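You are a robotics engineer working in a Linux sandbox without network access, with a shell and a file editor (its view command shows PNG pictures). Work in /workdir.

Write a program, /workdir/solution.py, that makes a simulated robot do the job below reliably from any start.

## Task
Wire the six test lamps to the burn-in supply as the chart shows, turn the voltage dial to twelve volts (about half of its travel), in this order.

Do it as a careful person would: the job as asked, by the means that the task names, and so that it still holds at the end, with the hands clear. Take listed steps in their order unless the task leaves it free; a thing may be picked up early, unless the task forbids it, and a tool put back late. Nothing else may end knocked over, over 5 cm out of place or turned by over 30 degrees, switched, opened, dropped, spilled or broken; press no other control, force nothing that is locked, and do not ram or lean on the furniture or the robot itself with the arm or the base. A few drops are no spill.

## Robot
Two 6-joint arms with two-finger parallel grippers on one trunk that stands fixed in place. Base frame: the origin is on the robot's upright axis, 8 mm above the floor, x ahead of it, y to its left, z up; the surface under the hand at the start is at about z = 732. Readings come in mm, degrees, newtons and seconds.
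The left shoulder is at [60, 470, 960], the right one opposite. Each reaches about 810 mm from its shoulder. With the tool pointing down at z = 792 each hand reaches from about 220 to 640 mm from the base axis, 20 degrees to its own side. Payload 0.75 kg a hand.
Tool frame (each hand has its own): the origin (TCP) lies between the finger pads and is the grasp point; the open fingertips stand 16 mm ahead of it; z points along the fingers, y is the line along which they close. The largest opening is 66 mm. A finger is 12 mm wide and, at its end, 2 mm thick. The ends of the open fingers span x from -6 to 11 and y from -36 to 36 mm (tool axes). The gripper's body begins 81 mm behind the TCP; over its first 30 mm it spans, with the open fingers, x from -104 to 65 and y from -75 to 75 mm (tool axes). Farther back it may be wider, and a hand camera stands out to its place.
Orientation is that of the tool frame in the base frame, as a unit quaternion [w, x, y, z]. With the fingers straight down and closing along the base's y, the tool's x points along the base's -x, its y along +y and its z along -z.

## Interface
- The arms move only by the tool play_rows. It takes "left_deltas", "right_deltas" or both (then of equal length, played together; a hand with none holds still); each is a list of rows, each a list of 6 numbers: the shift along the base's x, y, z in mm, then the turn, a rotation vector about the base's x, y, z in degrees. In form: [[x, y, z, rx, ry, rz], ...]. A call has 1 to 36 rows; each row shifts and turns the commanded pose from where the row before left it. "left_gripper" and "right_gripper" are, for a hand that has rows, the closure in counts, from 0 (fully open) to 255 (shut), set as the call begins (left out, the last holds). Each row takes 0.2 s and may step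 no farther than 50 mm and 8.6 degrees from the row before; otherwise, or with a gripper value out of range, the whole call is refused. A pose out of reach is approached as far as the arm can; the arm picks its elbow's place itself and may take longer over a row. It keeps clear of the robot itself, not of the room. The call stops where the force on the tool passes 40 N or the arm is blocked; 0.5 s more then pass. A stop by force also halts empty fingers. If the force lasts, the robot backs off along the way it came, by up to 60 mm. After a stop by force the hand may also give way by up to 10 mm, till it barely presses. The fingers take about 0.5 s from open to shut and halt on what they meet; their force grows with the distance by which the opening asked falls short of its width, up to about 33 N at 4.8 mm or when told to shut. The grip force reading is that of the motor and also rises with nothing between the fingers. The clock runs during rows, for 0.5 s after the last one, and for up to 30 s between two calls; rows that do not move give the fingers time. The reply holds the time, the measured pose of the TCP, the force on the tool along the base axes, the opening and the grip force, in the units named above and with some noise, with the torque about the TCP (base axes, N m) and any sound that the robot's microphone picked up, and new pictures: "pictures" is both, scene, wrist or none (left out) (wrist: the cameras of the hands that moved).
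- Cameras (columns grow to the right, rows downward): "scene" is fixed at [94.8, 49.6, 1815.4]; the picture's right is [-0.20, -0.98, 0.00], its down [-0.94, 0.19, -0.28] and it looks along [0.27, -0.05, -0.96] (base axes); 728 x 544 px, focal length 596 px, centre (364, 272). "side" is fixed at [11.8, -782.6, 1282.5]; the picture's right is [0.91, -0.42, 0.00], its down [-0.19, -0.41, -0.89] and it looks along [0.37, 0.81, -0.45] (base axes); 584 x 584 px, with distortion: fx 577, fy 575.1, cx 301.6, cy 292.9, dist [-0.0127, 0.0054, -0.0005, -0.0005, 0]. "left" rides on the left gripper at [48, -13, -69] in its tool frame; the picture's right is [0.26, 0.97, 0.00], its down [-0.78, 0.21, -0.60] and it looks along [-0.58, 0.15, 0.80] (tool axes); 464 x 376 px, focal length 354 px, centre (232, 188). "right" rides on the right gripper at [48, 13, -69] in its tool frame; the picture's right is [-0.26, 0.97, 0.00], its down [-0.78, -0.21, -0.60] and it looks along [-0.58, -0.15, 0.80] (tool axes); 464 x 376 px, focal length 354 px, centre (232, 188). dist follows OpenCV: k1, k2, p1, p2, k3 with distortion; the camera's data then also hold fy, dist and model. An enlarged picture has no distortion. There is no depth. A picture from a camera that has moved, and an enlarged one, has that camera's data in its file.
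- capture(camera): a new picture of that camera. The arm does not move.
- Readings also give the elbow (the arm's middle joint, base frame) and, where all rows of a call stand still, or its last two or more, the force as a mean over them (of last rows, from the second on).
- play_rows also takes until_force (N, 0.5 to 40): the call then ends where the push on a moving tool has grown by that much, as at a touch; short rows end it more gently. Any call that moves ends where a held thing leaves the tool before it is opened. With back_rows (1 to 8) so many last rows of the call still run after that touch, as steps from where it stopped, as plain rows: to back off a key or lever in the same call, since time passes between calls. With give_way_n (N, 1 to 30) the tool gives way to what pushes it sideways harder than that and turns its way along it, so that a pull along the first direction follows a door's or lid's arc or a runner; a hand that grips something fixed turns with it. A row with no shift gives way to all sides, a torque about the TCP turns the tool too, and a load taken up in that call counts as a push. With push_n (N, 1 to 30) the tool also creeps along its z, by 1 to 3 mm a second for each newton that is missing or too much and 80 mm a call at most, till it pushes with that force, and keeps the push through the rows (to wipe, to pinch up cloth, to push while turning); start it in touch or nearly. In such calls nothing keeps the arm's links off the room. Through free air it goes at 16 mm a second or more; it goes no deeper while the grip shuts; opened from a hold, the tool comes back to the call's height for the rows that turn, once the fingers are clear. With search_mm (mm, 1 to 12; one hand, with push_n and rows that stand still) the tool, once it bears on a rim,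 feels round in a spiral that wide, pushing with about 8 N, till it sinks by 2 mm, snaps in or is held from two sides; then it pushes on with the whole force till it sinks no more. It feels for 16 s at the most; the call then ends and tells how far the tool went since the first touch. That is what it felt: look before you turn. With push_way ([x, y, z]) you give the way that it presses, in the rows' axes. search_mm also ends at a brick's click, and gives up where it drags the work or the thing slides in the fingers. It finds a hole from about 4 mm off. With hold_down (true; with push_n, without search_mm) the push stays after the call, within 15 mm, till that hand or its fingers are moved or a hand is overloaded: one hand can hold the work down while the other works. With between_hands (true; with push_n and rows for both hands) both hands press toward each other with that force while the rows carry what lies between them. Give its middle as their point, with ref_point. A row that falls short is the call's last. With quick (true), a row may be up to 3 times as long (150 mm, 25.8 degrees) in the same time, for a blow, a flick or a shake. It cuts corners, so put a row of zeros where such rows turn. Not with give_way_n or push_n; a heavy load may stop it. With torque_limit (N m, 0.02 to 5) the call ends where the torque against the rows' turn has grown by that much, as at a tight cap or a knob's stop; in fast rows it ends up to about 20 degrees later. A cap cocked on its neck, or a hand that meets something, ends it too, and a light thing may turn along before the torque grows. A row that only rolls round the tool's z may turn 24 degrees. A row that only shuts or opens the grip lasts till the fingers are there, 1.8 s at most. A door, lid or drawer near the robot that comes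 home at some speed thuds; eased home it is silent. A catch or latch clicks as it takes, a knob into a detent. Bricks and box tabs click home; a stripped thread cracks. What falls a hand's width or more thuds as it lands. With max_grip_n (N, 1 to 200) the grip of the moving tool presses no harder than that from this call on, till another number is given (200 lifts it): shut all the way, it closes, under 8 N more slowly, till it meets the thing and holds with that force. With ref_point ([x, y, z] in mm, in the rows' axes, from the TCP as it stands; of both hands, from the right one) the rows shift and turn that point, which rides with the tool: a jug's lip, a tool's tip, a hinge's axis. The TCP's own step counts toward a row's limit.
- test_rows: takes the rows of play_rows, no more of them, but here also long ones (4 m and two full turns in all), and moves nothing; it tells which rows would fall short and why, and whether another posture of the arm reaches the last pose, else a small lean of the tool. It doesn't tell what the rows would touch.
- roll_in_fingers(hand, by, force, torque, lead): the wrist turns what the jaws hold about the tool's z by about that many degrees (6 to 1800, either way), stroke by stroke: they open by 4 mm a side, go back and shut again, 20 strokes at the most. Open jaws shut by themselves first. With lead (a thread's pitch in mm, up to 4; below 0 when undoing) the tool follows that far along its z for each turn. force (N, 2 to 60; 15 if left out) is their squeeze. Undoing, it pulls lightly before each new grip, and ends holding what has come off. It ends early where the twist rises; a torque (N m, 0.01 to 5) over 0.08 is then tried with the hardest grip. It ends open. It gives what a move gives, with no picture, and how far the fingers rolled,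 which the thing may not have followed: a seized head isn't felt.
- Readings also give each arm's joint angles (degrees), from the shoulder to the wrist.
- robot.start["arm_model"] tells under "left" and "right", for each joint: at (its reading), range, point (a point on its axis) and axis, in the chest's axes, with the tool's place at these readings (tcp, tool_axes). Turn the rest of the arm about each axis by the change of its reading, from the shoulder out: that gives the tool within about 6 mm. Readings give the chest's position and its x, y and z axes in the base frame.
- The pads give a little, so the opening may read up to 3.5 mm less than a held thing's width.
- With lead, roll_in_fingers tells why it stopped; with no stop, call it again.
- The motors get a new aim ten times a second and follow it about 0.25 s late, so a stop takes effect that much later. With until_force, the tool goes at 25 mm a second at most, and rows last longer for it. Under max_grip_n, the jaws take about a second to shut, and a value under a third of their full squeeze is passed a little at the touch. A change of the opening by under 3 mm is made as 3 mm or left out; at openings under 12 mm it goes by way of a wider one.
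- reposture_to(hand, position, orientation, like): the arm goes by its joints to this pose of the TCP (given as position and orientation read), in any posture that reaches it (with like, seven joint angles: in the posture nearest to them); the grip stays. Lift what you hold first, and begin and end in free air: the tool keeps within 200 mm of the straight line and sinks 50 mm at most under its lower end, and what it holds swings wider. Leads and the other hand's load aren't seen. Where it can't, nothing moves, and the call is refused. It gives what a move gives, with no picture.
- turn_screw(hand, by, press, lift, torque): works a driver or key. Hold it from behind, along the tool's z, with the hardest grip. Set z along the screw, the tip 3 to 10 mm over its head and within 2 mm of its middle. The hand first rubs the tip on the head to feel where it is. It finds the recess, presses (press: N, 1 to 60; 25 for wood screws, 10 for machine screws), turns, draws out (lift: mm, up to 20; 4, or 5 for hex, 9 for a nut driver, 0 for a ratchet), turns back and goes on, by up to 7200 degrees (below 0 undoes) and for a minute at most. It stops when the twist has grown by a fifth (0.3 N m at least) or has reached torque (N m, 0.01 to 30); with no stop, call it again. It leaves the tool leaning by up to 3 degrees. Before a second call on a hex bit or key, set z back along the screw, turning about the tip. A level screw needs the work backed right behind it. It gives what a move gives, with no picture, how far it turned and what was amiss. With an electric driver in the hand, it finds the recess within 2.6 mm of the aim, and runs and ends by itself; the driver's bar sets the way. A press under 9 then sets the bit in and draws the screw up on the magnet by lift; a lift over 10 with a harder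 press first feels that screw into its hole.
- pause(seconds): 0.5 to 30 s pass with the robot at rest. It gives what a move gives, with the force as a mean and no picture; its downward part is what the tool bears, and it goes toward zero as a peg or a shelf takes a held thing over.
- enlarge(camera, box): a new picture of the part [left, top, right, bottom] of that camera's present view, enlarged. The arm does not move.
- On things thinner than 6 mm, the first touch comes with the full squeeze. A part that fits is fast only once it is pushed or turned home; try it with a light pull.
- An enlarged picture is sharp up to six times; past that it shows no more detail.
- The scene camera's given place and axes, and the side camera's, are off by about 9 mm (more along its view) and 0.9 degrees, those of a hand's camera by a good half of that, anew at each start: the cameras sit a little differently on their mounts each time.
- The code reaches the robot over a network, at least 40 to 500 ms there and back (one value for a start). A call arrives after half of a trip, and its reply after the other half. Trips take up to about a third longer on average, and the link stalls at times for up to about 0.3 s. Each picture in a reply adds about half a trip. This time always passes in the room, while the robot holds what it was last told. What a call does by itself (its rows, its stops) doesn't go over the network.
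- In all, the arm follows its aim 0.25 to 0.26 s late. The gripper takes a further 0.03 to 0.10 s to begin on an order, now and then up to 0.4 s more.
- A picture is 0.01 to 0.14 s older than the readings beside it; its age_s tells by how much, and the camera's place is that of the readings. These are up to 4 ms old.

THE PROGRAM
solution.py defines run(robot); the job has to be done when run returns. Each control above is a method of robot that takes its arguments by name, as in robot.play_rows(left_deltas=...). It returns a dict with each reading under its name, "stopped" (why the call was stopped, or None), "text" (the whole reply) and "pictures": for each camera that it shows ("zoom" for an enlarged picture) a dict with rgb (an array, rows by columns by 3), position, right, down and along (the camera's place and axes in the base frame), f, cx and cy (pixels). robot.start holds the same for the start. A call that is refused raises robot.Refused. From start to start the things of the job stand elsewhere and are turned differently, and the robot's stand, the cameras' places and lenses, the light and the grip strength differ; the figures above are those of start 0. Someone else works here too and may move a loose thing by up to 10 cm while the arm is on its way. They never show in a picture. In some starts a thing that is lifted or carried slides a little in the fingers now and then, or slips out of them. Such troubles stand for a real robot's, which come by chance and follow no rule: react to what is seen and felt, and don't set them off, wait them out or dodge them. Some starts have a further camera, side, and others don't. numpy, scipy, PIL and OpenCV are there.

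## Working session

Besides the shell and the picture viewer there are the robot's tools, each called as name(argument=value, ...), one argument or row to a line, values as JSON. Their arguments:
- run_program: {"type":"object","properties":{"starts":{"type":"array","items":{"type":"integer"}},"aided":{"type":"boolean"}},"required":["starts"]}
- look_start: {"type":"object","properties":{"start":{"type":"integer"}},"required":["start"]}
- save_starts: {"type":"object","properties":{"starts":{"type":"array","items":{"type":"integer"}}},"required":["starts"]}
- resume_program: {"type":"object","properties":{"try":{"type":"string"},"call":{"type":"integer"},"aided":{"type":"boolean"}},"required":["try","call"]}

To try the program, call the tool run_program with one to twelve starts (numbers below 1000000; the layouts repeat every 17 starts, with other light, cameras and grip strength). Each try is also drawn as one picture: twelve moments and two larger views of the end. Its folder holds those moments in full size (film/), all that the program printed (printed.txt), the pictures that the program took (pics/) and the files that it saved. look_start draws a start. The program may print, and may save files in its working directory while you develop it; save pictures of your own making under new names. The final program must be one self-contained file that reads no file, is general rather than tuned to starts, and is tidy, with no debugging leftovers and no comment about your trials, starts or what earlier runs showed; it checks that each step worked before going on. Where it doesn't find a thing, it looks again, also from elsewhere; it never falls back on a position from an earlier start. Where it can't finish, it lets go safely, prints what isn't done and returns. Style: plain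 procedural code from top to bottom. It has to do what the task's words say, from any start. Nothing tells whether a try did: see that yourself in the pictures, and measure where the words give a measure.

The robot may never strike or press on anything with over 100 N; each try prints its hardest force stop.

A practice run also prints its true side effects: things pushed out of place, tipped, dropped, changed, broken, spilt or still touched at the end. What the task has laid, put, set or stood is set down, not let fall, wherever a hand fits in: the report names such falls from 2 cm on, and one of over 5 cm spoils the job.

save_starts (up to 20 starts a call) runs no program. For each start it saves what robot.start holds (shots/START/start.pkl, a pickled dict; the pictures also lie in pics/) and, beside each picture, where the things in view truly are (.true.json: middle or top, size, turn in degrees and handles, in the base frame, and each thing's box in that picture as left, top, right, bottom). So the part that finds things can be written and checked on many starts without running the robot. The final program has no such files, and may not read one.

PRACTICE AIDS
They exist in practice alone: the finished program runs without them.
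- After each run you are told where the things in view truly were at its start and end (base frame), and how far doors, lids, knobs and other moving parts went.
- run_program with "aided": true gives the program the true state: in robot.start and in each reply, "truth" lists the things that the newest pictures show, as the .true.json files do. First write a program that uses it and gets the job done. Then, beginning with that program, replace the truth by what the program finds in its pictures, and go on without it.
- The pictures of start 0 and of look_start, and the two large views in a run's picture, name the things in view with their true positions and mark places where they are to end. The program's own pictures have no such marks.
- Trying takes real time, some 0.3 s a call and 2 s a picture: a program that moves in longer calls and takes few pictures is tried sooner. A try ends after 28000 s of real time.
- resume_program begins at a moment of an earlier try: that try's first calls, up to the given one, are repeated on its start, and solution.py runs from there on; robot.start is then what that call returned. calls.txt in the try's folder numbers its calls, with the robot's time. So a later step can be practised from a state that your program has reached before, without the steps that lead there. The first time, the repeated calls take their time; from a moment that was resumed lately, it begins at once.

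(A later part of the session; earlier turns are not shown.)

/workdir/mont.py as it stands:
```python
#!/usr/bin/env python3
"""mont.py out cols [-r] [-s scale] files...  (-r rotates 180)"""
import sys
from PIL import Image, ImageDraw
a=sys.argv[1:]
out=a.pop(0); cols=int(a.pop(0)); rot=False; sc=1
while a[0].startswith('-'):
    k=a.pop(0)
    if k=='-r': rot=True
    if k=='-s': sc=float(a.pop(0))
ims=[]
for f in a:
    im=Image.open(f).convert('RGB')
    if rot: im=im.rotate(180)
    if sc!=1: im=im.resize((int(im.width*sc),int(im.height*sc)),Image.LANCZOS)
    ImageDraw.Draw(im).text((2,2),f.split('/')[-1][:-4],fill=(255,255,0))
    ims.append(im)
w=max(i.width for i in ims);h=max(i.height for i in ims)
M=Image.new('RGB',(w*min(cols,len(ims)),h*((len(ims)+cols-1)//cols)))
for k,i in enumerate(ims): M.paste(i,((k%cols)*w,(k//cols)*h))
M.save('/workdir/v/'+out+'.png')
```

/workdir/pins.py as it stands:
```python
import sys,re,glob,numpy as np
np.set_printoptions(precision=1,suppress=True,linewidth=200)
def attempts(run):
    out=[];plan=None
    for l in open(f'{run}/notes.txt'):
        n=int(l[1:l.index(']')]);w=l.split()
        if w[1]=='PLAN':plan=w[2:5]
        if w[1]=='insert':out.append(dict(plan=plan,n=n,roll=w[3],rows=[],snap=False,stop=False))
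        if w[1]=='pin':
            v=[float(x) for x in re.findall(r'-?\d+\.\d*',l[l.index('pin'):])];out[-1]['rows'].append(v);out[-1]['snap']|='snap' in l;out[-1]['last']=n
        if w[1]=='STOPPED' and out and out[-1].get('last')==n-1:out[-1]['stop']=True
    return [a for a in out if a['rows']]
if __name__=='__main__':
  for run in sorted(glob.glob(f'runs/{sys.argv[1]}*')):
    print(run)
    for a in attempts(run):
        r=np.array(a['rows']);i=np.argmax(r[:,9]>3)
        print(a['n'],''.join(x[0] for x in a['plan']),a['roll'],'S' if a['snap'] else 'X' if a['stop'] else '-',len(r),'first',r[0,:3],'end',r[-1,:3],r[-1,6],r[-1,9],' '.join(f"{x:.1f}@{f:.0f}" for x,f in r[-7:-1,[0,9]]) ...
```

```bash
cd /workdir; ls runs | tail -30; ls runs/012_start0 runs/012_start0/drawn | head -60; cat notes.py dm.py pins2.py ed.py x3.py
```

```text
002_start1
003_start0
004_start0
005_start0
006_start0
006_start1
006_start13
006_start2
006_start4
006_start6
007_start0
008_start0
009_start0
010_start0
011_start0
012_start0
012_start1
012_start4
012_start6
013_start1
013_start10
013_start13
013_start3
013_start5
013_start7
013_start8
013_start9
runs/012_start0:
calls.txt
drawn
film
film.png
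jobs
kept
log.pkl
notes.txt
pics
printed.txt
solution.py
texts.txt

runs/012_start0/drawn:
0028_plan.png
0030_side.png
0032_pre.png
0044_obs.png
0044_own.png
0064_plan.png
0066_side.png
0068_pre.png
0078_obs.png
0078_own.png
0097_plan.png
0099_side.png
0101_pre.png
0111_obs.png
0111_own.png
0136_plan.png
0138_side.png
0140_pre.png
0152_obs.png
0152_own.png
0175_plan.png
0177_side.png
0179_pre.png
0189_obs.png
0189_own.png
0214_plan.png
0216_side.png
0218_pre.png
0228_obs.png
0228_own.png
0252_plan.png
0254_side.png
0256_pre.png
0268_obs.png
0268_own.png
0291_plan.png
0293_side.png
0295_pre.png
0307_obs.png
0307_own.png
0328_plan.png
0330_side.png
0332_pre.png
0344_obs.png
0344_own.png
import sys,re
run,a,b=sys.argv[1],int(sys.argv[2]),int(sys.argv[3]);pat=sys.argv[4] if len(sys.argv)>4 else '.'
for l in open(f'/workdir/runs/{run}/notes.txt'):
    n=int(l[1:l.index(']')])
    if a<=n<=b and re.search(pat,l):print(re.sub(r'stopped in row (\d+) \((\w+) hand\): the force on the tool passed its limit at (\d+) N.*',r'row \1 \2 \3N',l.rstrip())[:200])
"""dm.py out cols scale run:lo-hi[:tags] ... : montage of drawn pictures"""
import sys,glob,os,subprocess
fs=[]
for a in sys.argv[4:]:
    p=a.split(':');lo,hi=map(int,p[1].split('-'));tags=p[2].split(',') if len(p)>2 else ['side','pre']
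    for f in sorted(glob.glob(f'runs/{p[0]}/drawn/*.png')):
        n,t=os.path.basename(f)[:-4].split('_')
        if lo<=int(n)<=hi and t in tags:fs.append(f)
subprocess.run(['python','mont.py',sys.argv[1],sys.argv[2]]+([] if 'plan' in fs[0] else ['-r'])+['-s',sys.argv[3]]+fs)
import sys,re
for run in sys.argv[1:]:
  print('==',run,end='')
  for l in open(f'runs/{run}/notes.txt'):
    w=l.split();v=[float(x) for x in re.findall(r'-?\d+\.\d*',l[l.index(']'):])]
    if w[1]=='own':print(f"\n{w[0]} m{v[-7]:.0f} d({v[-6]:.1f},{v[-4]:.1f},p{v[-2]:.0f})",end=' ')
    if w[1]=='pin':print(f"{v[0]:.1f},{v[1]:.1f},{v[2]:.1f}@{v[9]:.0f}",end=' S' if 'snap' in l else ' ')
    if w[1]=='STOPPED':print('X',end=' ')
  print()
def sub(f,a,b):
    f='/workdir/src/'+f if '/' not in f else f
    s=open(f).read(); assert s.count(a)==1,(f,s.count(a),a); open(f,'w').write(s.replace(a,b))
def setdef(f,name,text):
    """replace the top-level function `name` by text"""
    import re
    f='/workdir/src/'+f; s=open(f).read()
    m=re.search(r'^def '+name+r'\(.*?(?=^\n\n\S|\Z|^\n\Z)',s,re.S|re.M); assert m,name
    open(f,'w').write(s[:m.start()]+(text.strip('\n')+'\n' if text else '')+s[m.end()+(0 if text else 2):])


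def run(robot):
    robot = Counted(robot)
    job = make_job(robot)
    park(job, job.arms)
    if not (locate_rig(job) and calibrate_arms(job)):
        print('no cal'); return
    park(job, job.arms); save_job(job)
    views = scene_tiles(job); missing = survey(job, views); keep('tiles', views=views, wired=job.wired); mosaic(views, job)
    rng = np.random.default_rng(int(job.bench[0] * 100))
    plans = [plan_wiring(job, c, p, n) for c, ps in job.loose.items() if len(ps) == 2 for p, n in zip(sorted(ps, key=lambda p: p[1, 3]), sorted(CHART[c], key=SOCKET_Y.get))]
    plans = [p for p in plans if p.cost < 28]
    plan = plans[rng.integers(len(plans))]
    note('PLAN', plan.colour, plan.socket, plan.arm.name, pp(plan.plug)[:4], 'tilt', tilt_of(plan.grip), place(plan.grip), 'roll', plan.roll)
    held = pick(job, plan)
    if held is None:
        print('no pick'); return
    arm, name = plan.arm, plan.socket
    helper = next(other for other in job.arms if other is not arm)
    out = ''
    for r in (0, 1, 1.6, 0, 1, 2.3, 0, 1.6):
        cost, roll = insertion_costs(job, arm, name, inv(held))
        waiting = shifted(socket_pose(name, STANDOFF, roll) @ inv(held), 3.5 * arm.side * Y)
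        hand = transform(np.array([waiting, shifted(waiting, 36 * X)]), hand_points(PICK_OPENING)).reshape(-1, 3)
        lookout = plan_look(job, helper, place(socket_pose(name, 0)), 62 * arm.side, 24, 180, hand)
        a = rng.random() * 7; off = r * np.array([0, np.cos(a), np.sin(a)])
        note('  insert', cost, roll, off, np.degrees(joints_for(job, arm, waiting)))
        if lookout is None or not np.isfinite(cost): out += ' nolook'; break
        way = [waiting] if norm(place(waiting) - place(tool_pose(job, arm))) < 30 else [raised(waiting), waiting]
        if move(job, arm, *way, step=25) or move(job, helper, lookout, opening=66) or not holds_plug(arm): out += ' lost'; break
        held = measure_held(job, arm, helper, plan.colour, name, held)
        if held is None: out += ' nofit'; break
        pin, mouth = held @ frame(PIN_END * X), socket_pose(name, 0, roll) @ frame(PIN_END * X)
        out += 'S' if push_home(job, arm, pin, shifted(mouth, off)) else '-'
        draw_back(job, arm, pin, mouth)
    print(missing, plan.colour, name, arm.name, out)
```

View /workdir/start0/pics/000_side.png

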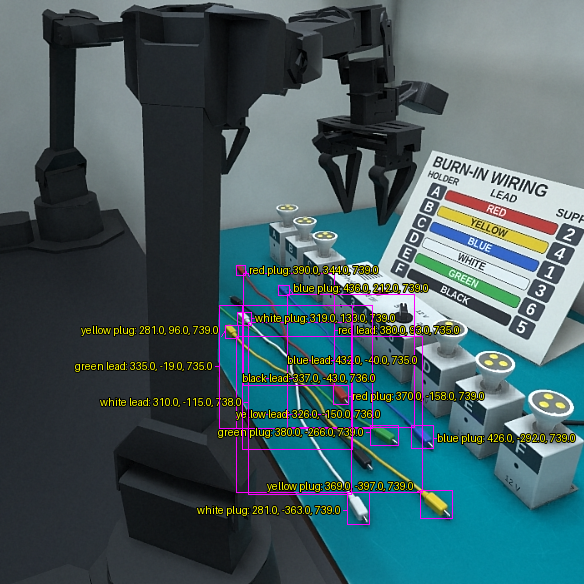

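```bash
cd /workdir && cat mont.py; python - <<'E'
import cv2,glob,numpy as np
fs=[sorted(glob.glob(f'runs/{r}/drawn/*plan.png'))[0] for r in ['012_start0','013_start1','013_start3','012_start4','013_start5','012_start6','013_start7','013_start8','013_start9','013_start10','013_start13']]
ims=[]
for f in fs:
    im=cv2.imread(f); cv2.putText(im,f.split('/')[1],(5,20),0,.7,(255,255,255),2); ims.append(im)
cv2.imwrite('v/l1.png',np.vstack(ims[:6]));cv2.imwrite('v/l2.png',np.vstack(ims[6:]))
E
```

```text
#!/usr/bin/env python3
"""mont.py out cols [-r] [-s scale] files...  (-r rotates 180)"""
import sys
from PIL import Image, ImageDraw
a=sys.argv[1:]
out=a.pop(0); cols=int(a.pop(0)); rot=False; sc=1
while a[0].startswith('-'):
    k=a.pop(0)
    if k=='-r': rot=True
    if k=='-s': sc=float(a.pop(0))
ims=[]
for f in a:
    im=Image.open(f).convert('RGB')
    if rot: im=im.rotate(180)
    if sc!=1: im=im.resize((int(im.width*sc),int(im.height*sc)),Image.LANCZOS)
    ImageDraw.Draw(im).text((2,2),f.split('/')[-1][:-4],fill=(255,255,0))
    ims.append(im)
w=max(i.width for i in ims);h=max(i.height for i in ims)
M=Image.new('RGB',(w*min(cols,len(ims)),h*((len(ims)+cols-1)//cols)))
for k,i in enumerate(ims): M.paste(i,((k%cols)*w,(k//cols)*h))
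M.save('/workdir/v/'+out+'.png')
```

View /workdir/v/l1.png

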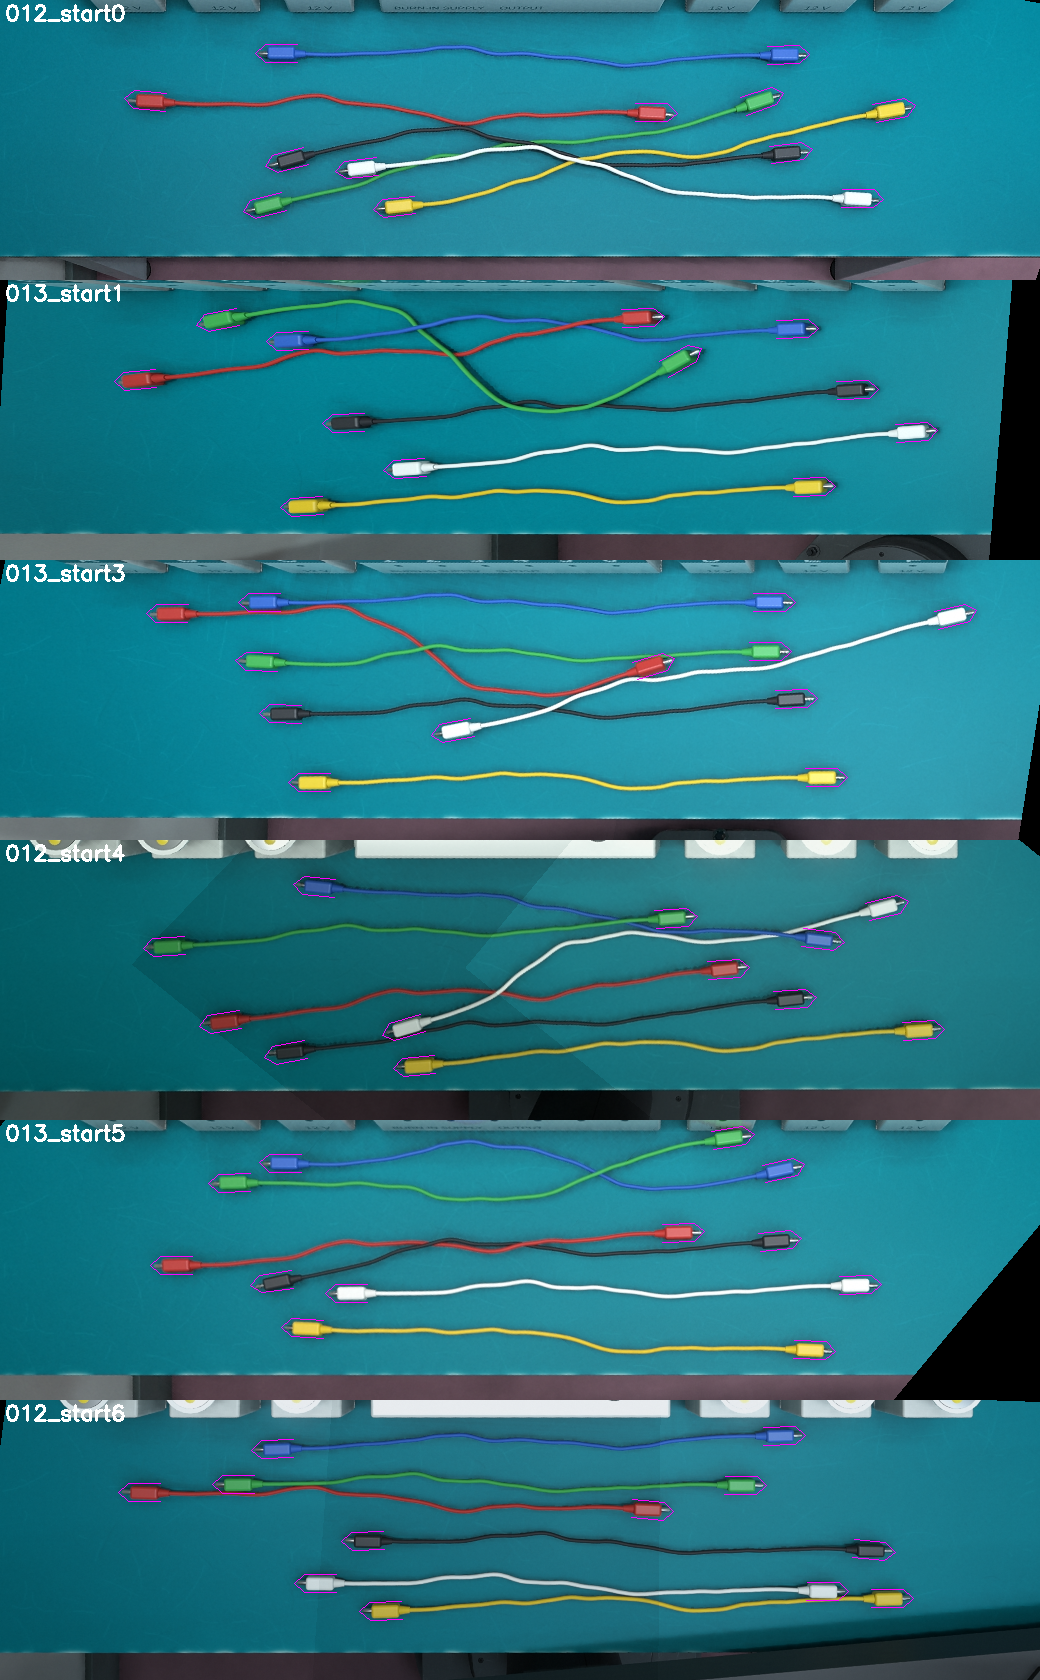

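View /workdir/v/l2.png

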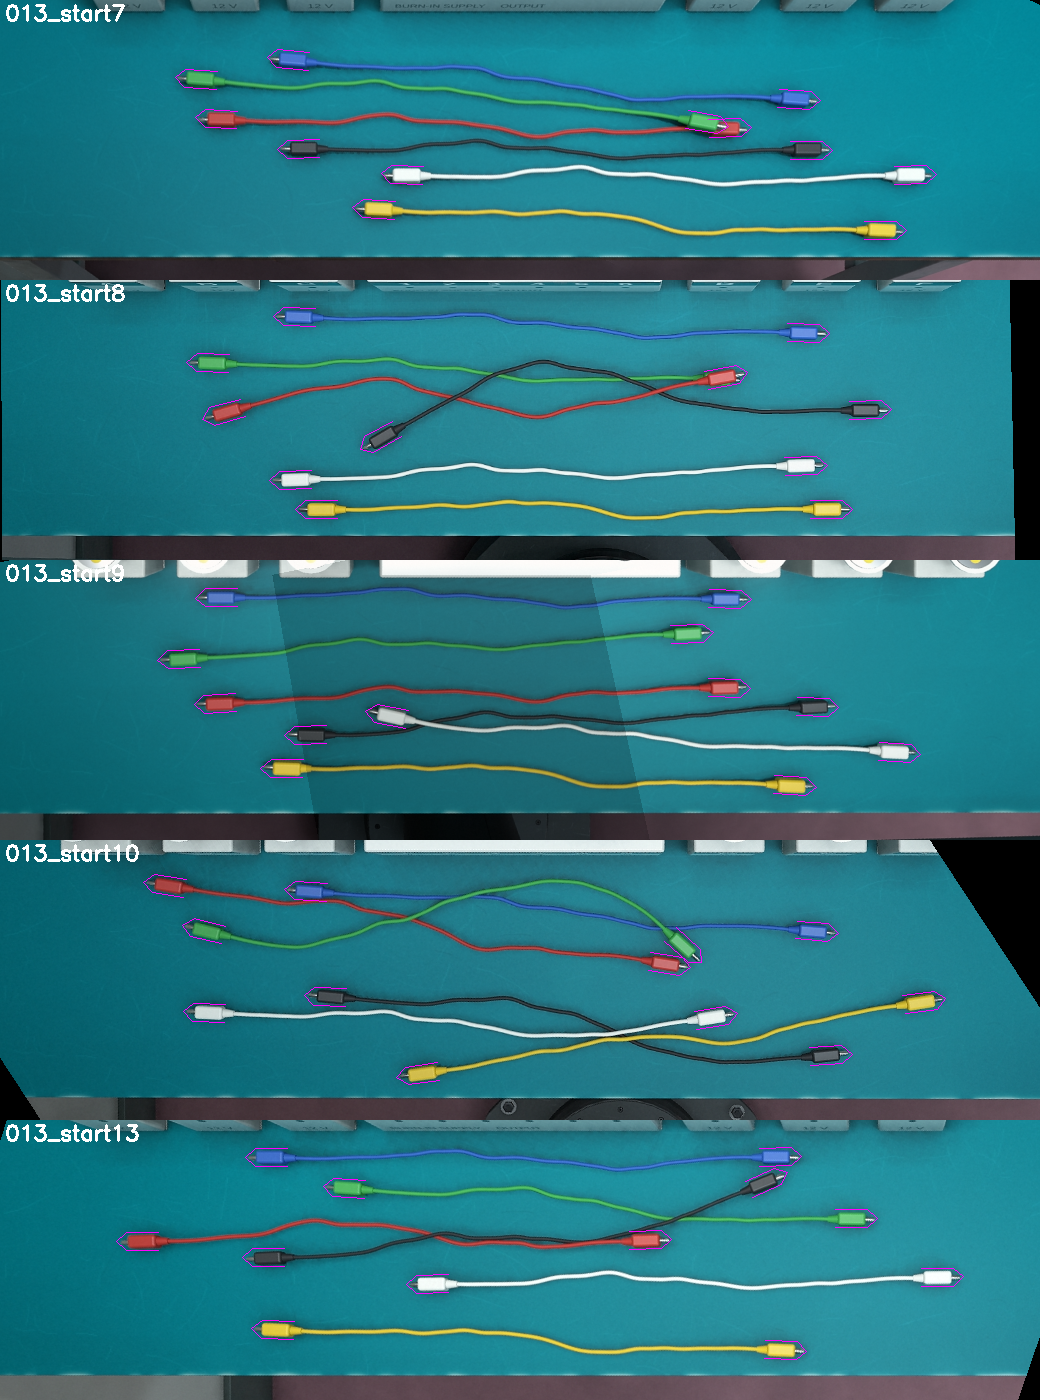

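```bash
cd /workdir && python dm.py p0 2 0.75 012_start0:0-2000:plan; python notes.py 012_start0 0 2000 'PLAN|FAILED'
```

```text
[28] PLAN blue C left [-42.7 238.8 6.5 89.9] tilt 15.00 [-3.9 0. -4. ] roll -14 None
[64] PLAN blue 1 right [ -49.3 -224.7 6.5 -75.9] tilt 25.00 [-3.5 0. -3.1] roll 7 None
[97] PLAN red A left [-90.3 370.4 6.5 85.1] tilt 20.00 [-3.8 0. -3.3] roll 0 None
[136] PLAN red 2 left [-103.3 -44.3 6.5 -84.8] tilt 25.00 [-4.7 0. -0.7] roll 0 None
[175] PLAN yellow 4 right [-100.1 -369.6 6.5 -78.8] tilt 20.00 [-3.7 0. -3.6] roll 0 None
[214] PLAN green E right [ -90.9 -238.3 6.5 -71.5] tilt 20.00 [-3.7 0. -3.6] roll 0 None
[252] PLAN black F right [-142.6 -266.5 6.5 -83.6] tilt 20.00 [-3.7 0. -3.6] roll 0 None
[291] PLAN black 5 right [-139.5 46.7 6.5 88. ] tilt 15.00 [-4.9 0. -0.4] roll 0 None
[328] PLAN white 3 right [-156.5 79.4 6.5 105.2] tilt 15.00 [-4.9 0. -0.4] roll 0 None
[377] FAILED insert
[382] PLAN white 3 right [-32.4 26.4 6.5 14.6] tilt 45.00 [ 0.7 0. -1.7] roll 0 None
[389] FAILED pick
[394] PLAN white D right [-189. -364.3 6.5 -74.6] tilt 20.00 [-3.7 0. -3.6] roll -7 None
[440] PLAN yellow B left [-192.7 141.8 6.5 92. ] tilt 15.00 [-4.9 0. -0.4] roll 0 None
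[453] FAILED pick
[458] PLAN white 3 right [-31.1 27.3 6.5 16.6] tilt 40.00 [-4.5 0. -0.6] roll 0 None
[465] FAILED pick
[470] PLAN white 3 right [-31.1 27.3 6.5 16.4] tilt 40.00 [-4.3 0. -0.8] roll 0 None
[481] FAILED pick
[486] PLAN yellow B left [-197.9 141.4 6.5 96.7] tilt 15.00 [-4.9 0. -0.4] roll 7 None
[498] FAILED pick
[503] PLAN green 6 right [-179.4 133.7 6.5 101.7] tilt 20.00 [-5. -0. 0.] roll 0 None
[538] PLAN yellow B left [-203.2 143.2 6.5 95.3] tilt 15.00 [-3.9 0. -4. ] roll 7 None
[572] PLAN white 3 left [-17.2 48.6 6.5 43.4] tilt 20.00 [-3.7 0. -3.6] roll -21 None
[594] FAILED insert
```

View /workdir/v/p0.png

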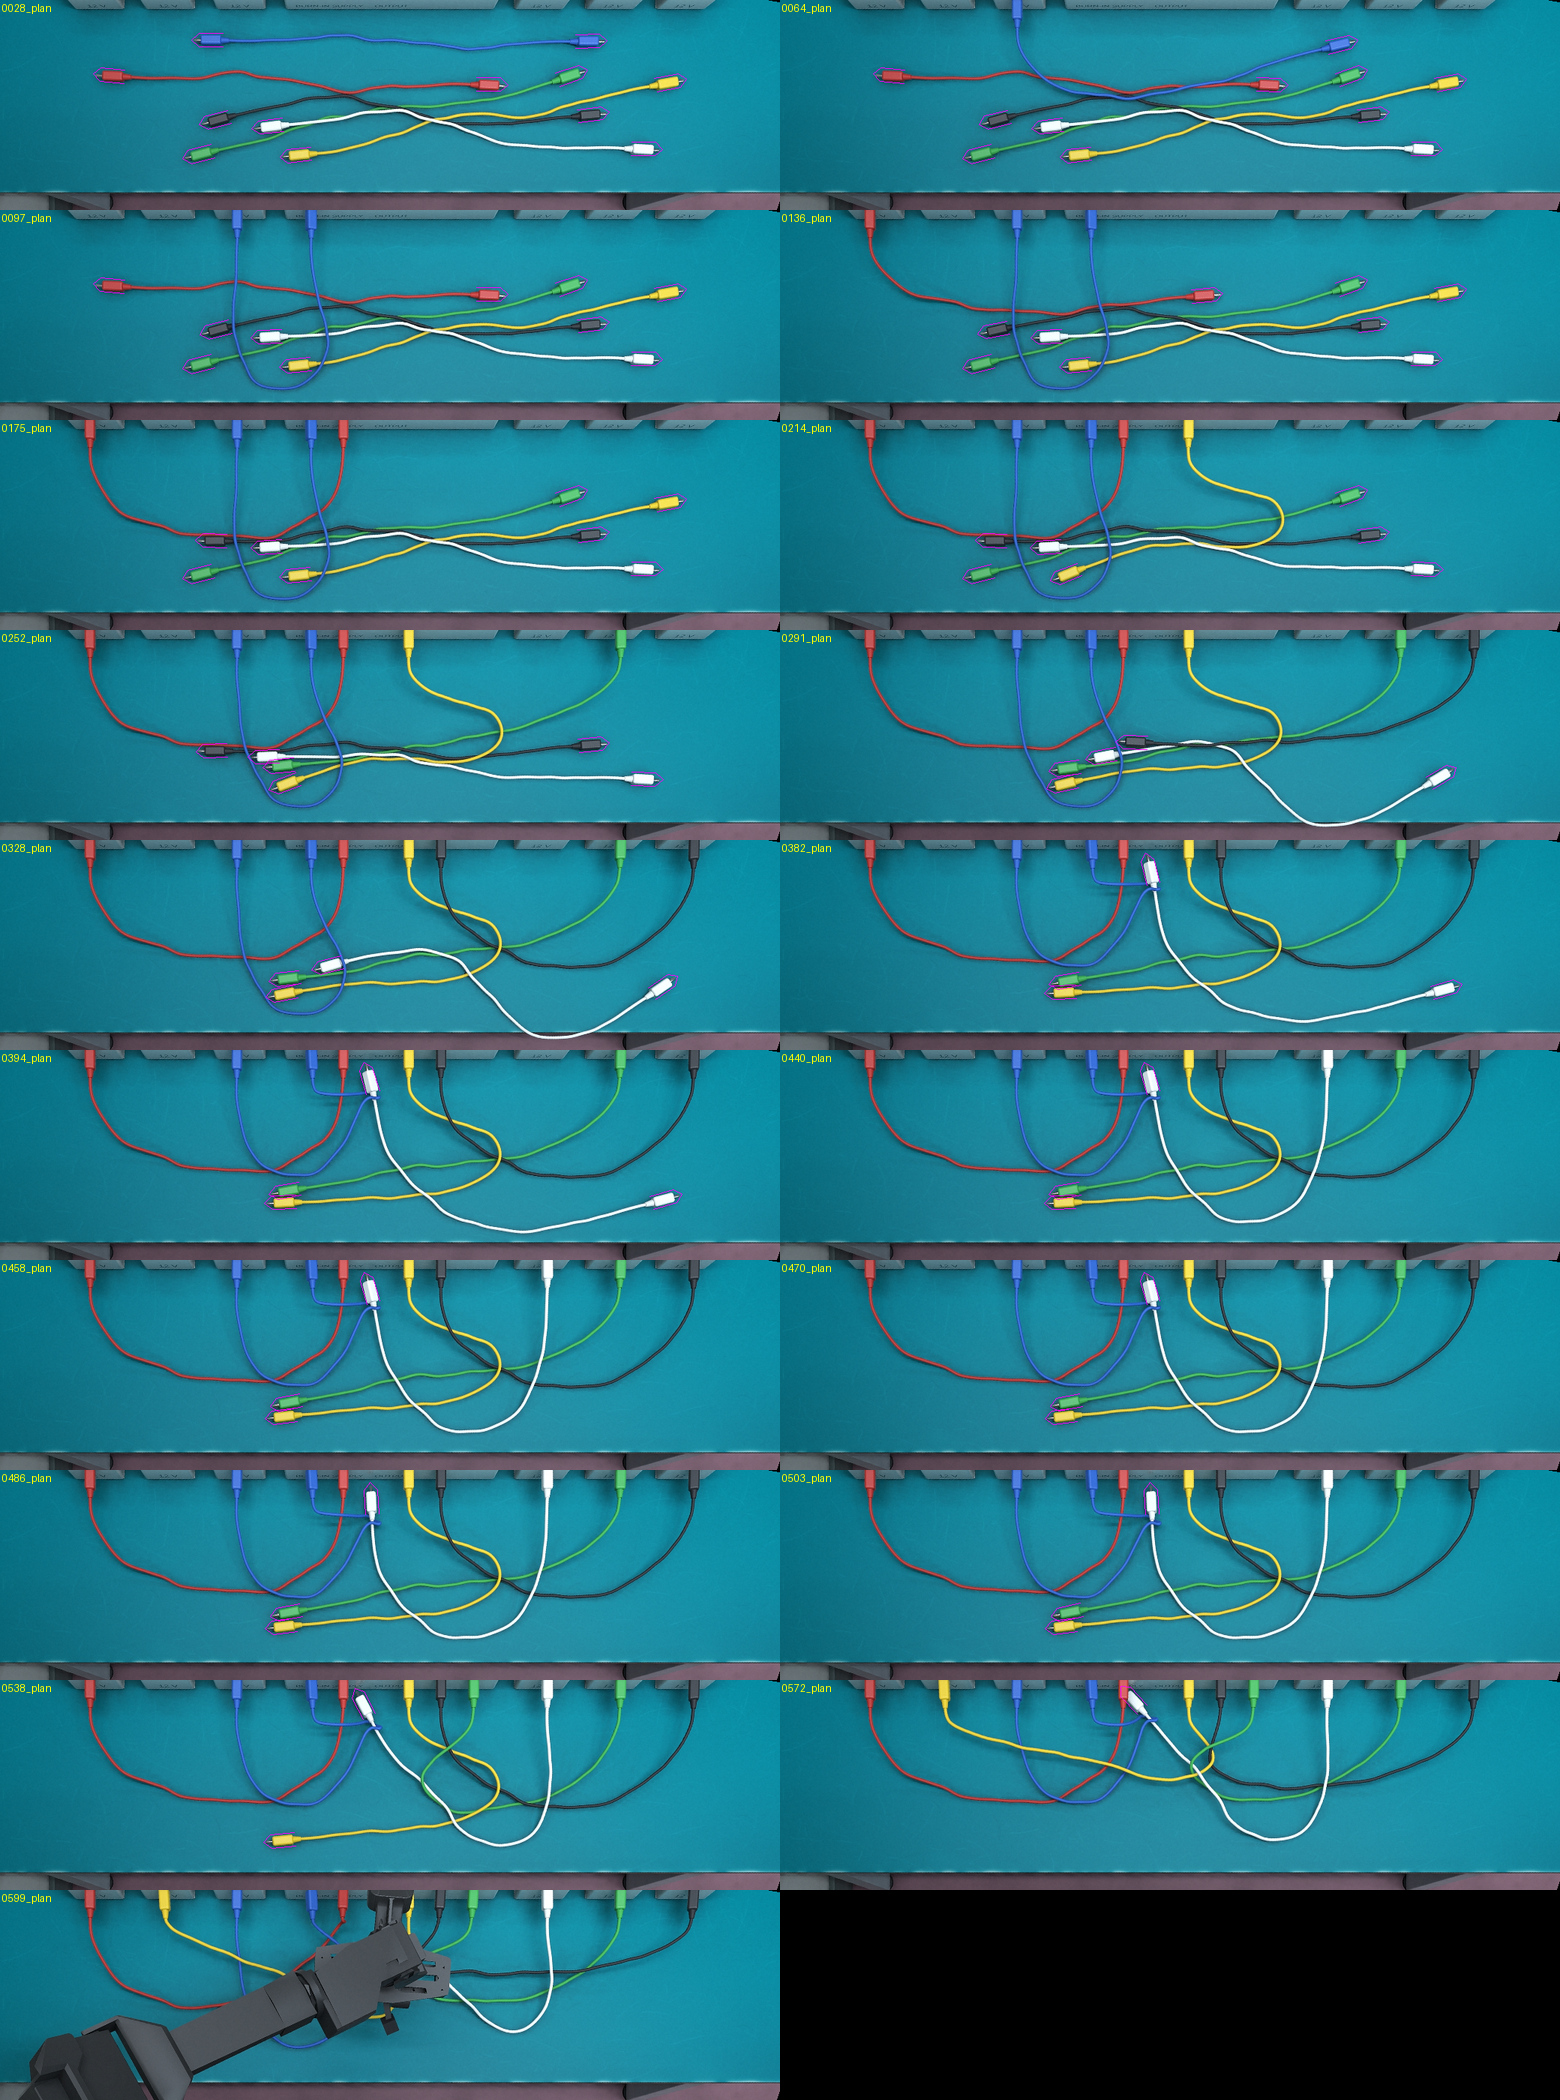

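```bash
cd /workdir && sed -n '/^def push_home/,/^def insert/p' src_012/g_skill.py; sed -n '/^def nudge/,/^def set_opening/p;/^def settle/,$p' src_012/b_arm.py; python pins.py 012 | cut -c1-260 | head -60
```

```text
def push_home(job, arm, pin, mouth):
    """Brings the pin to the socket's mouth and pushes it in straight; tells whether it snapped home.

    The arm gives under load, so each joint's aim is led by its share of the push, and what the pin
    strays sideways is taken back. On the rim the pin feels round for the hole with a light push.
    """
    for gap in (19, 13, 8, 4, 1):
        if move(job, arm, shifted(mouth, -gap * X) @ inv(pin)):
            return False
    feel = [radius * np.array([0, np.cos(angle), np.sin(angle)])
            for radius, count in ((0, 2), (1.2, 6), (2.2, 6)) for angle in np.arange(count) * 2 * np.pi / count]
    aim, advance, push, inside = mouth, 2.5, 0., False
    for _ in range(32):
        now = tool_pose(job, arm) @ pin
        note('    pin', difference(mouth, now) * D6, arm.force.round(), push, job.reply.get('heard') or '')  #DEV
        if "snap" in (job.reply.get("heard") or ""):
            return True
        if now[0, 3] > 3 and not inside:
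            aim, inside = frame(place(now), mouth[:3, :3]), True
        more = min(1.8 * (2.5 - advance), (42 if inside else 6) - push)
        if advance < .6 and more < 1:
            if inside or not feel:
                return False
            aim = shifted(mouth, feel.pop(0))
        slopes = jacobian(job, arm, pin)
        step = np.r_[advance, .7 * difference(now, aim)[1:]]
        if nudge(job, arm, np.linalg.solve(slopes, step) + GIVE * slopes[0] * more) or not holds_plug(arm):
            return "snap" in (job.reply.get("heard") or "")
        advance = np.clip((tool_pose(job, arm) @ pin)[0, 3] - now[0, 3], -1, 2.5)
        push += more
    return False


def insert(job, plan, held):
def nudge(job, arm, change):
    """Shifts the joints' aim whether or not they can follow; tells why it stopped, if it did."""
    aim = arm.joints + arm.lead
    stopped = send(job, {arm.name: rows_between(arm, aim, aim + change, 2) + [STILL] * 2})
    arm.lead = np.zeros(6) if stopped else aim + change - arm.joints
    return stopped


def set_opening(job, arm, opening):
def settle(job, arm, target, point=(0, 0, 0), tolerance=.6, tries=4):
    """Corrects what friction has left, for one point of the tool; the stiff shoulder rests if it can."""
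    offset, weights = frame(point), np.array([1, 1, 1, 25, 25, 25])
    for _ in range(tries):
        now = tool_pose(job, arm) @ offset
        miss = difference(now, target @ offset)
        if norm(miss[:3]) < tolerance and norm(miss[3:]) < .035:
            return True
        slopes = jacobian(job, arm, offset)
        if abs(np.linalg.lstsq(slopes, miss)[0][1]) < .01:
            slopes[:, 1] = 0
        change = np.linalg.lstsq(slopes * weights[:, None], miss * weights)[0]
        if np.abs(change).max() > .3 or play(job, [(arm, [arm.joints + change])]):
            return False
    return norm(place(tool_pose(job, arm) @ offset) - place(target @ offset)) < 3 * tolerance

runs/012_start0
39 bCl 0 S 8 first [-1.5  0.1 -0.3] end [ 9.5  0.5 -0. ] -21.0 13.39 1.2@0 1.9@0 2.4@3 3.2@6 3.4@9 5.7@13
73 b1r 24 S 7 first [-0.5  0.1  0.2] end [ 9.9 -0.8 -0.4] -19.0 10.03 -0.5@0 1.2@0 2.7@1 3.4@3 6.4@6 6.8@6
106 rAl 10 S 13 first [-1.2  0.5 -0.6] end [10.7  0.1 -0.3] -22.0 15.41 2.7@6 2.9@6 3.2@6 3.2@10 5.8@14 7.7@14
147 r2l 0 S 11 first [-1.6 -0.1  0.8] end [10.1 -0.  -0. ] -29.0 18.39 2.2@6 3.1@6 4.0@9 4.4@12 5.9@15 7.8@17
184 y4r 0 S 13 first [-1.2 -0.1  0.7] end [11.   0.4 -0.2] -21.0 20.04 2.8@6 3.3@6 3.4@10 6.8@14 6.9@14 8.4@18
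223 gEr -10 S 12 first [-2.1 -0.9 -0.7] end [ 9.6  0.  -0.1] -27.0 19.89 2.8@6 4.4@6 4.6@8 5.1@12 6.3@15 7.5@18
263 bFr -20 S 11 first [-2.2 -1.  -2.2] end [9.6 0.8 0.5] -26.0 18.49 3.0@6 3.0@6 3.1@6 3.2@10 5.3@15 6.0@15
302 b5r 0 S 9 first [-1.   0.1  1.5] end [ 9.8 -0.  -0.7] -23.0 15.07 1.5@2 2.8@5 3.9@6 4.9@8 5.3@11 7.8@15
339 w3r 8 - 20 first [-5.5  2.3 -2. ] end [-0.3  0.8  1.5] -11.0 6.0 -1.6@6 -1.3@6 -0.9@6 -0.3@6 -0.3@6 -0.5@6
404 wDr 0 S 19 first [-0.7  0.1  0.2] end [11.  -0.1  1.7] -37.0 30.47 4.4@12 5.2@16 5.8@19 6.5@23 7.6@26 9.1@29
513 g6r 0 S 8 first [-1.7  0.2  0.3] end [10.5 -0.2 -0.7] -20.0 9.6 0.9@0 2.6@0 3.0@1 5.1@5 5.5@6 8.3@10
547 yBl 0 S 8 first [-1.6 -0.4  0.2] end [ 9.  -0.  -0.2] -22.0 11.57 -0.4@0 1.5@2 2.6@3 4.4@6 5.0@7 7.0@11
runs/012_start1
55 w3l 0 X 10 first [-1.4  0.4 -0.4] end [ 5.7 -0.7 -0.9] -33.0 19.75 2.0@4 2.8@6 3.6@6 3.8@9 4.3@13 5.2@17
78 w3l 0 X 13 first [-0.5 -0.2 -0.6] end [ 6.9 -0.7 -2.5] -32.0 25.87 3.2@6 3.3@10 4.9@14 5.8@16 6.4@19 6.8@22
104 w3l 0 S 12 first [-0.9  0.6  0. ] end [ 9.8 -0.6 -0.6] -35.0 26.92 4.6@7 4.9@11 5.6@15 6.2@18 6.5@22 8.4@26
142 bFr 0 S 9 first [-2.5 -1.8 -0.6] end [ 9.1  0.2 -0.3] -25.0 11.18 2.3@0 2.8@2 2.8@6 5.2@6 5.6@6 7.4@10
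177 bCl 0 - 19 first [-2.   0.1 -1. ] end [2.  0.4 0.4] 4.0 6.0 1.7@6 1.7@6 2.1@6 1.9@6 0.8@6 1.4@6
208 bCl 0 S 12 first [-1.5  0.   0.3] end [10.4 -0.3 -0. ] -29.0 21.76 2.9@6 3.5@6 4.8@10 4.9@12 5.6@16 6.7@19
267 gEr 0 X 22 first [-1.5  0.8  1. ] end [7.  0.4 1.8] -37.0 27.08 3.1@6 3.8@10 4.0@13 4.9@18 5.2@20 6.2@24
302 gEr 0 - 18 first [-0.7  0.9  0.4] end [ 1.8 -1.3 -0.5] 2.0 6.0 1.8@6 1.8@6 1.9@6 1.7@6 1.7@6 1.8@6
332 gEr 0 S 9 first [-1.7 -0.2 -1.5] end [9.6 0.2 0.3] -24.0 15.33 1.9@1 2.9@3 3.2@5 4.9@9 5.9@11 7.3@13
367 rAl 0 S 14 first [-1.7  0.4 -0.6] end [10.1  0.1 -0.4] -35.0 23.13 4.4@6 4.3@7 4.6@11 5.3@15 6.2@19 7.8@22
407 wDr 0 S 9 first [-1.  0. -0.] end [ 9.8  0.6 -0.1] -29.0 17.42 2.2@2 3.3@3 3.7@6 4.8@9 5.7@12 6.8@15
442 yBl 0 S 11 first [-1.4 -0.2 -0.2] end [10.1 -0.1 -0.4] -24.0 15.25 2.6@6 3.0@6 5.5@6 5.6@6 6.1@10 7.8@14
481 g6l -32 X 21 first [ 0.4  0.8 -0.2] end [8.1 2.3 3.4] -27.0 17.64 1.8@6 2.3@6 2.7@6 3.2@6 3.6@10 3.7@13
515 g6l -32 S 8 first [-1.4 -0.2 -0. ] end [10.5  0.2 -0. ] -24.0 12.48 0.8@0 2.7@1 3.1@2 3.2@5 6.2@10 7.2@10
551 b5r 8 S 9 first [-0.3 -0.2 -0.1] end [10.2  0.5  0.1] -20.0 14.27 3.0@2 4.2@3 4.9@5 6.4@9 7.7@10 9.3@13
621 b1l 0 S 8 first [-0.7 -0.1 -0.5] end [10.1 -0.7 -0. ] -28.0 10.19 1.1@0 2.8@1 3.5@3 4.9@6 6.1@8 8.6@10
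657 y4l -8 X 10 first [-0.6 -0.6  0.7] end [ 6.  -0.2 -0.3] -35.0 18.68 2.5@4 2.6@6 4.0@6 4.3@8 4.3@12 5.5@16
680 y4l -8 - 20 first [-0.7 -0.1  0.2] end [ 2.8 -0.8 -0.1] -15.0 6.0 2.3@6 2.3@6 0.9@6 0.8@6 1.0@6 2.6@6
712 y4l -8 X 25 first [-0.9 -0.   0.2] end [ 5.4 -0.7  0.4] -28.0 19.47 1.9@6 2.7@6 3.0@6 3.4@10 3.9@14 5.2@17
750 y4l -8 X 8 first [ 0.6 -2.9  3.2] end [ 5.7 -0.7 -0.1] -35.0 18.62 0.6@0 2.8@5 3.3@5 4.1@9 5.2@12 5.3@14
runs/012_start4
37 bCl 0 S 10 first [-1.8  0.7 -0.2] end [ 9.7  1.4 -1. ] -27.0 21.38 2.5@3 4.0@6 4.8@8 5.3@11 5.8@14 6.4@18
73 b1r 32 X 7 first [-1.   0.1 -0.2] end [ 6.1 -0.7 -0.6] -19.0 13.93 -1.0@0 1.0@0 2.3@1 2.6@3 3.2@6 3.2@10
116 b1l 0 S 15 first [-0.2 -0.3 -0.3] end [ 9.2  0.5 -0. ] -25.0 26.81 3.9@6 4.0@8 4.6@13 4.8@16 5.5@20 6.2@24
157 r2r 24 X 7 first [0.1 0.1 0.4] end [ 6.2 -0.6 -0.2] -15.0 13.34 0.1@0 1.7@0 2.4@2 3.2@5 4.7@8 5.2@10
177 r2r 24 X 13 first [-1.6  0.3 -0.4] end [ 6.8 -0.7 -0.4] -36.0 32.32 3.0@6 3.2@10 3.3@15 3.2@19 3.2@24 3.4@28
203 r2r 24 X 18 first [-0.3  1.6  0.5] end [ 6.3 -1.1 -0.6] -34.0 23.46 2.8@6 3.3@6 3.6@10 3.8@14 4.8@18 5.6@20
234 r2r 24 S 10 first [-0.9  0.5  0.2] end [10.1 -0.7 -0.4] -34.0 22.53 2.9@4 3.0@6 3.0@10 3.2@15 7.4@19 7.9@19
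272 w3l 0 S 8 first [-1.   0.1 -0.7] end [ 9.8  0.2 -1. ] -20.0 14.43 1.4@0 1.9@0 3.3@4 5.0@6 5.5@7 6.0@11
306 y4r 0 S 24 first [-0.3  1.7 -0.4] end [10.3 -0.5  2.2] -32.0 25.75 3.5@9 3.5@13 6.2@18 6.6@18 7.6@22 9.2@24
356 gEr 0 S 9 first [-2.3 -0.1 -0.4] end [10.3 -0.1 -0.2] -24.0 14.04 2.0@0 2.9@2 3.1@5 5.4@9 6.2@10 7.9@13
408 wDr 0 S 8 first [-1.2 -0.6 -0.4] end [10.1  0.5  0.2] -19.0 12.36 0.7@0 2.6@1 2.9@2 4.8@6 6.1@7 6.9@9
443 bFr -10 S 10 first [-1.9 -0.1 -0.2] end [10.9 -0.7 -0.8] -31.0 18.11 2.8@3 3.7@6 5.0@9 5.6@11 6.1@14 8.8@18
481 b5r 0 S 8 first [-0.5  0.   0.5] end [ 9.9  0.2 -0.1] -16.0 13.5 1.4@0 2.4@1 4.2@4 5.1@5 6.2@8 7.0@10
runs/012_start6
39 r2l 0 S 8 first [ 0.1 -1.5 -0.5] end [10.2 -0.3 -0.5] -22.0 14.15 1.5@0 2.9@2 3.8@4 4.8@7 5.5@10 7.2@13
75 b5l 0 S 10 first [ 0.3 -1.2  3.4] end [11.3  0.   0.2] -31.0 17.48 2.8@5 3.5@6 5.3@9 5.5@10 7.2@15 9.0@16
111 w3l 0 S 9 first [-0.4  1.  -0.1] end [ 9.9 -0.4 -0. ] -18.0 17.28 2.2@1 2.9@4 3.4@6 5.5@10 5.8@10 6.7@14
159 b1r 32 X 10 first [-3.8  1.   0.5] end [ 9.2 -2.1  5.1] -26.0 12.83 1.2@2 1.3@6 3.3@6 5.3@7 6.2@8 7.5@11
183 b1r 32 S 7 first [-2.   1.2  1.7] end [11.4 -0.1 -0.3] -9.0 8.79 -2.0@0 1.5@0 1.9@0 3.6@4 5.5@5 6.6@6
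218 gEr 0 S 8 first [-0.8 -0.7 -0.5] end [ 9.6  0.5 -0. ] -18.0 13.03 0.6@0 1.8@2 3.3@4 4.6@6 4.7@8 7.0@13
252 rAl 20 S 10 first [ 0.4 -0.9  0.1] end [10.1 -0.6  0.7] -23.0 8.64 2.2@6 2.2@6 2.2@6 4.8@6 6.6@6 8.4@7
290 g6l -8 X 12 first [-1.4 -0.7 -0.5] end [ 9.5  0.7 -2.9] -24.0 19.67 2.6@6 3.1@6 4.9@10 6.0@11 7.4@13 7.6@16
353 bFr -10 S 11 first [-0.8 -0.9  0.2] end [8.8 0.1 0.2] -20.0 15.35 2.5@6 2.5@6 5.3@6 5.5@6 6.3@10 7.6@13
419 bCl 0 S 10 first [-0.6  0.7 -0.3] end [ 9.1  0.2 -0.9] -26.0 20.54 2.7@6 3.2@6 3.9@10 5.2@13 6.1@15 7.1@18
```

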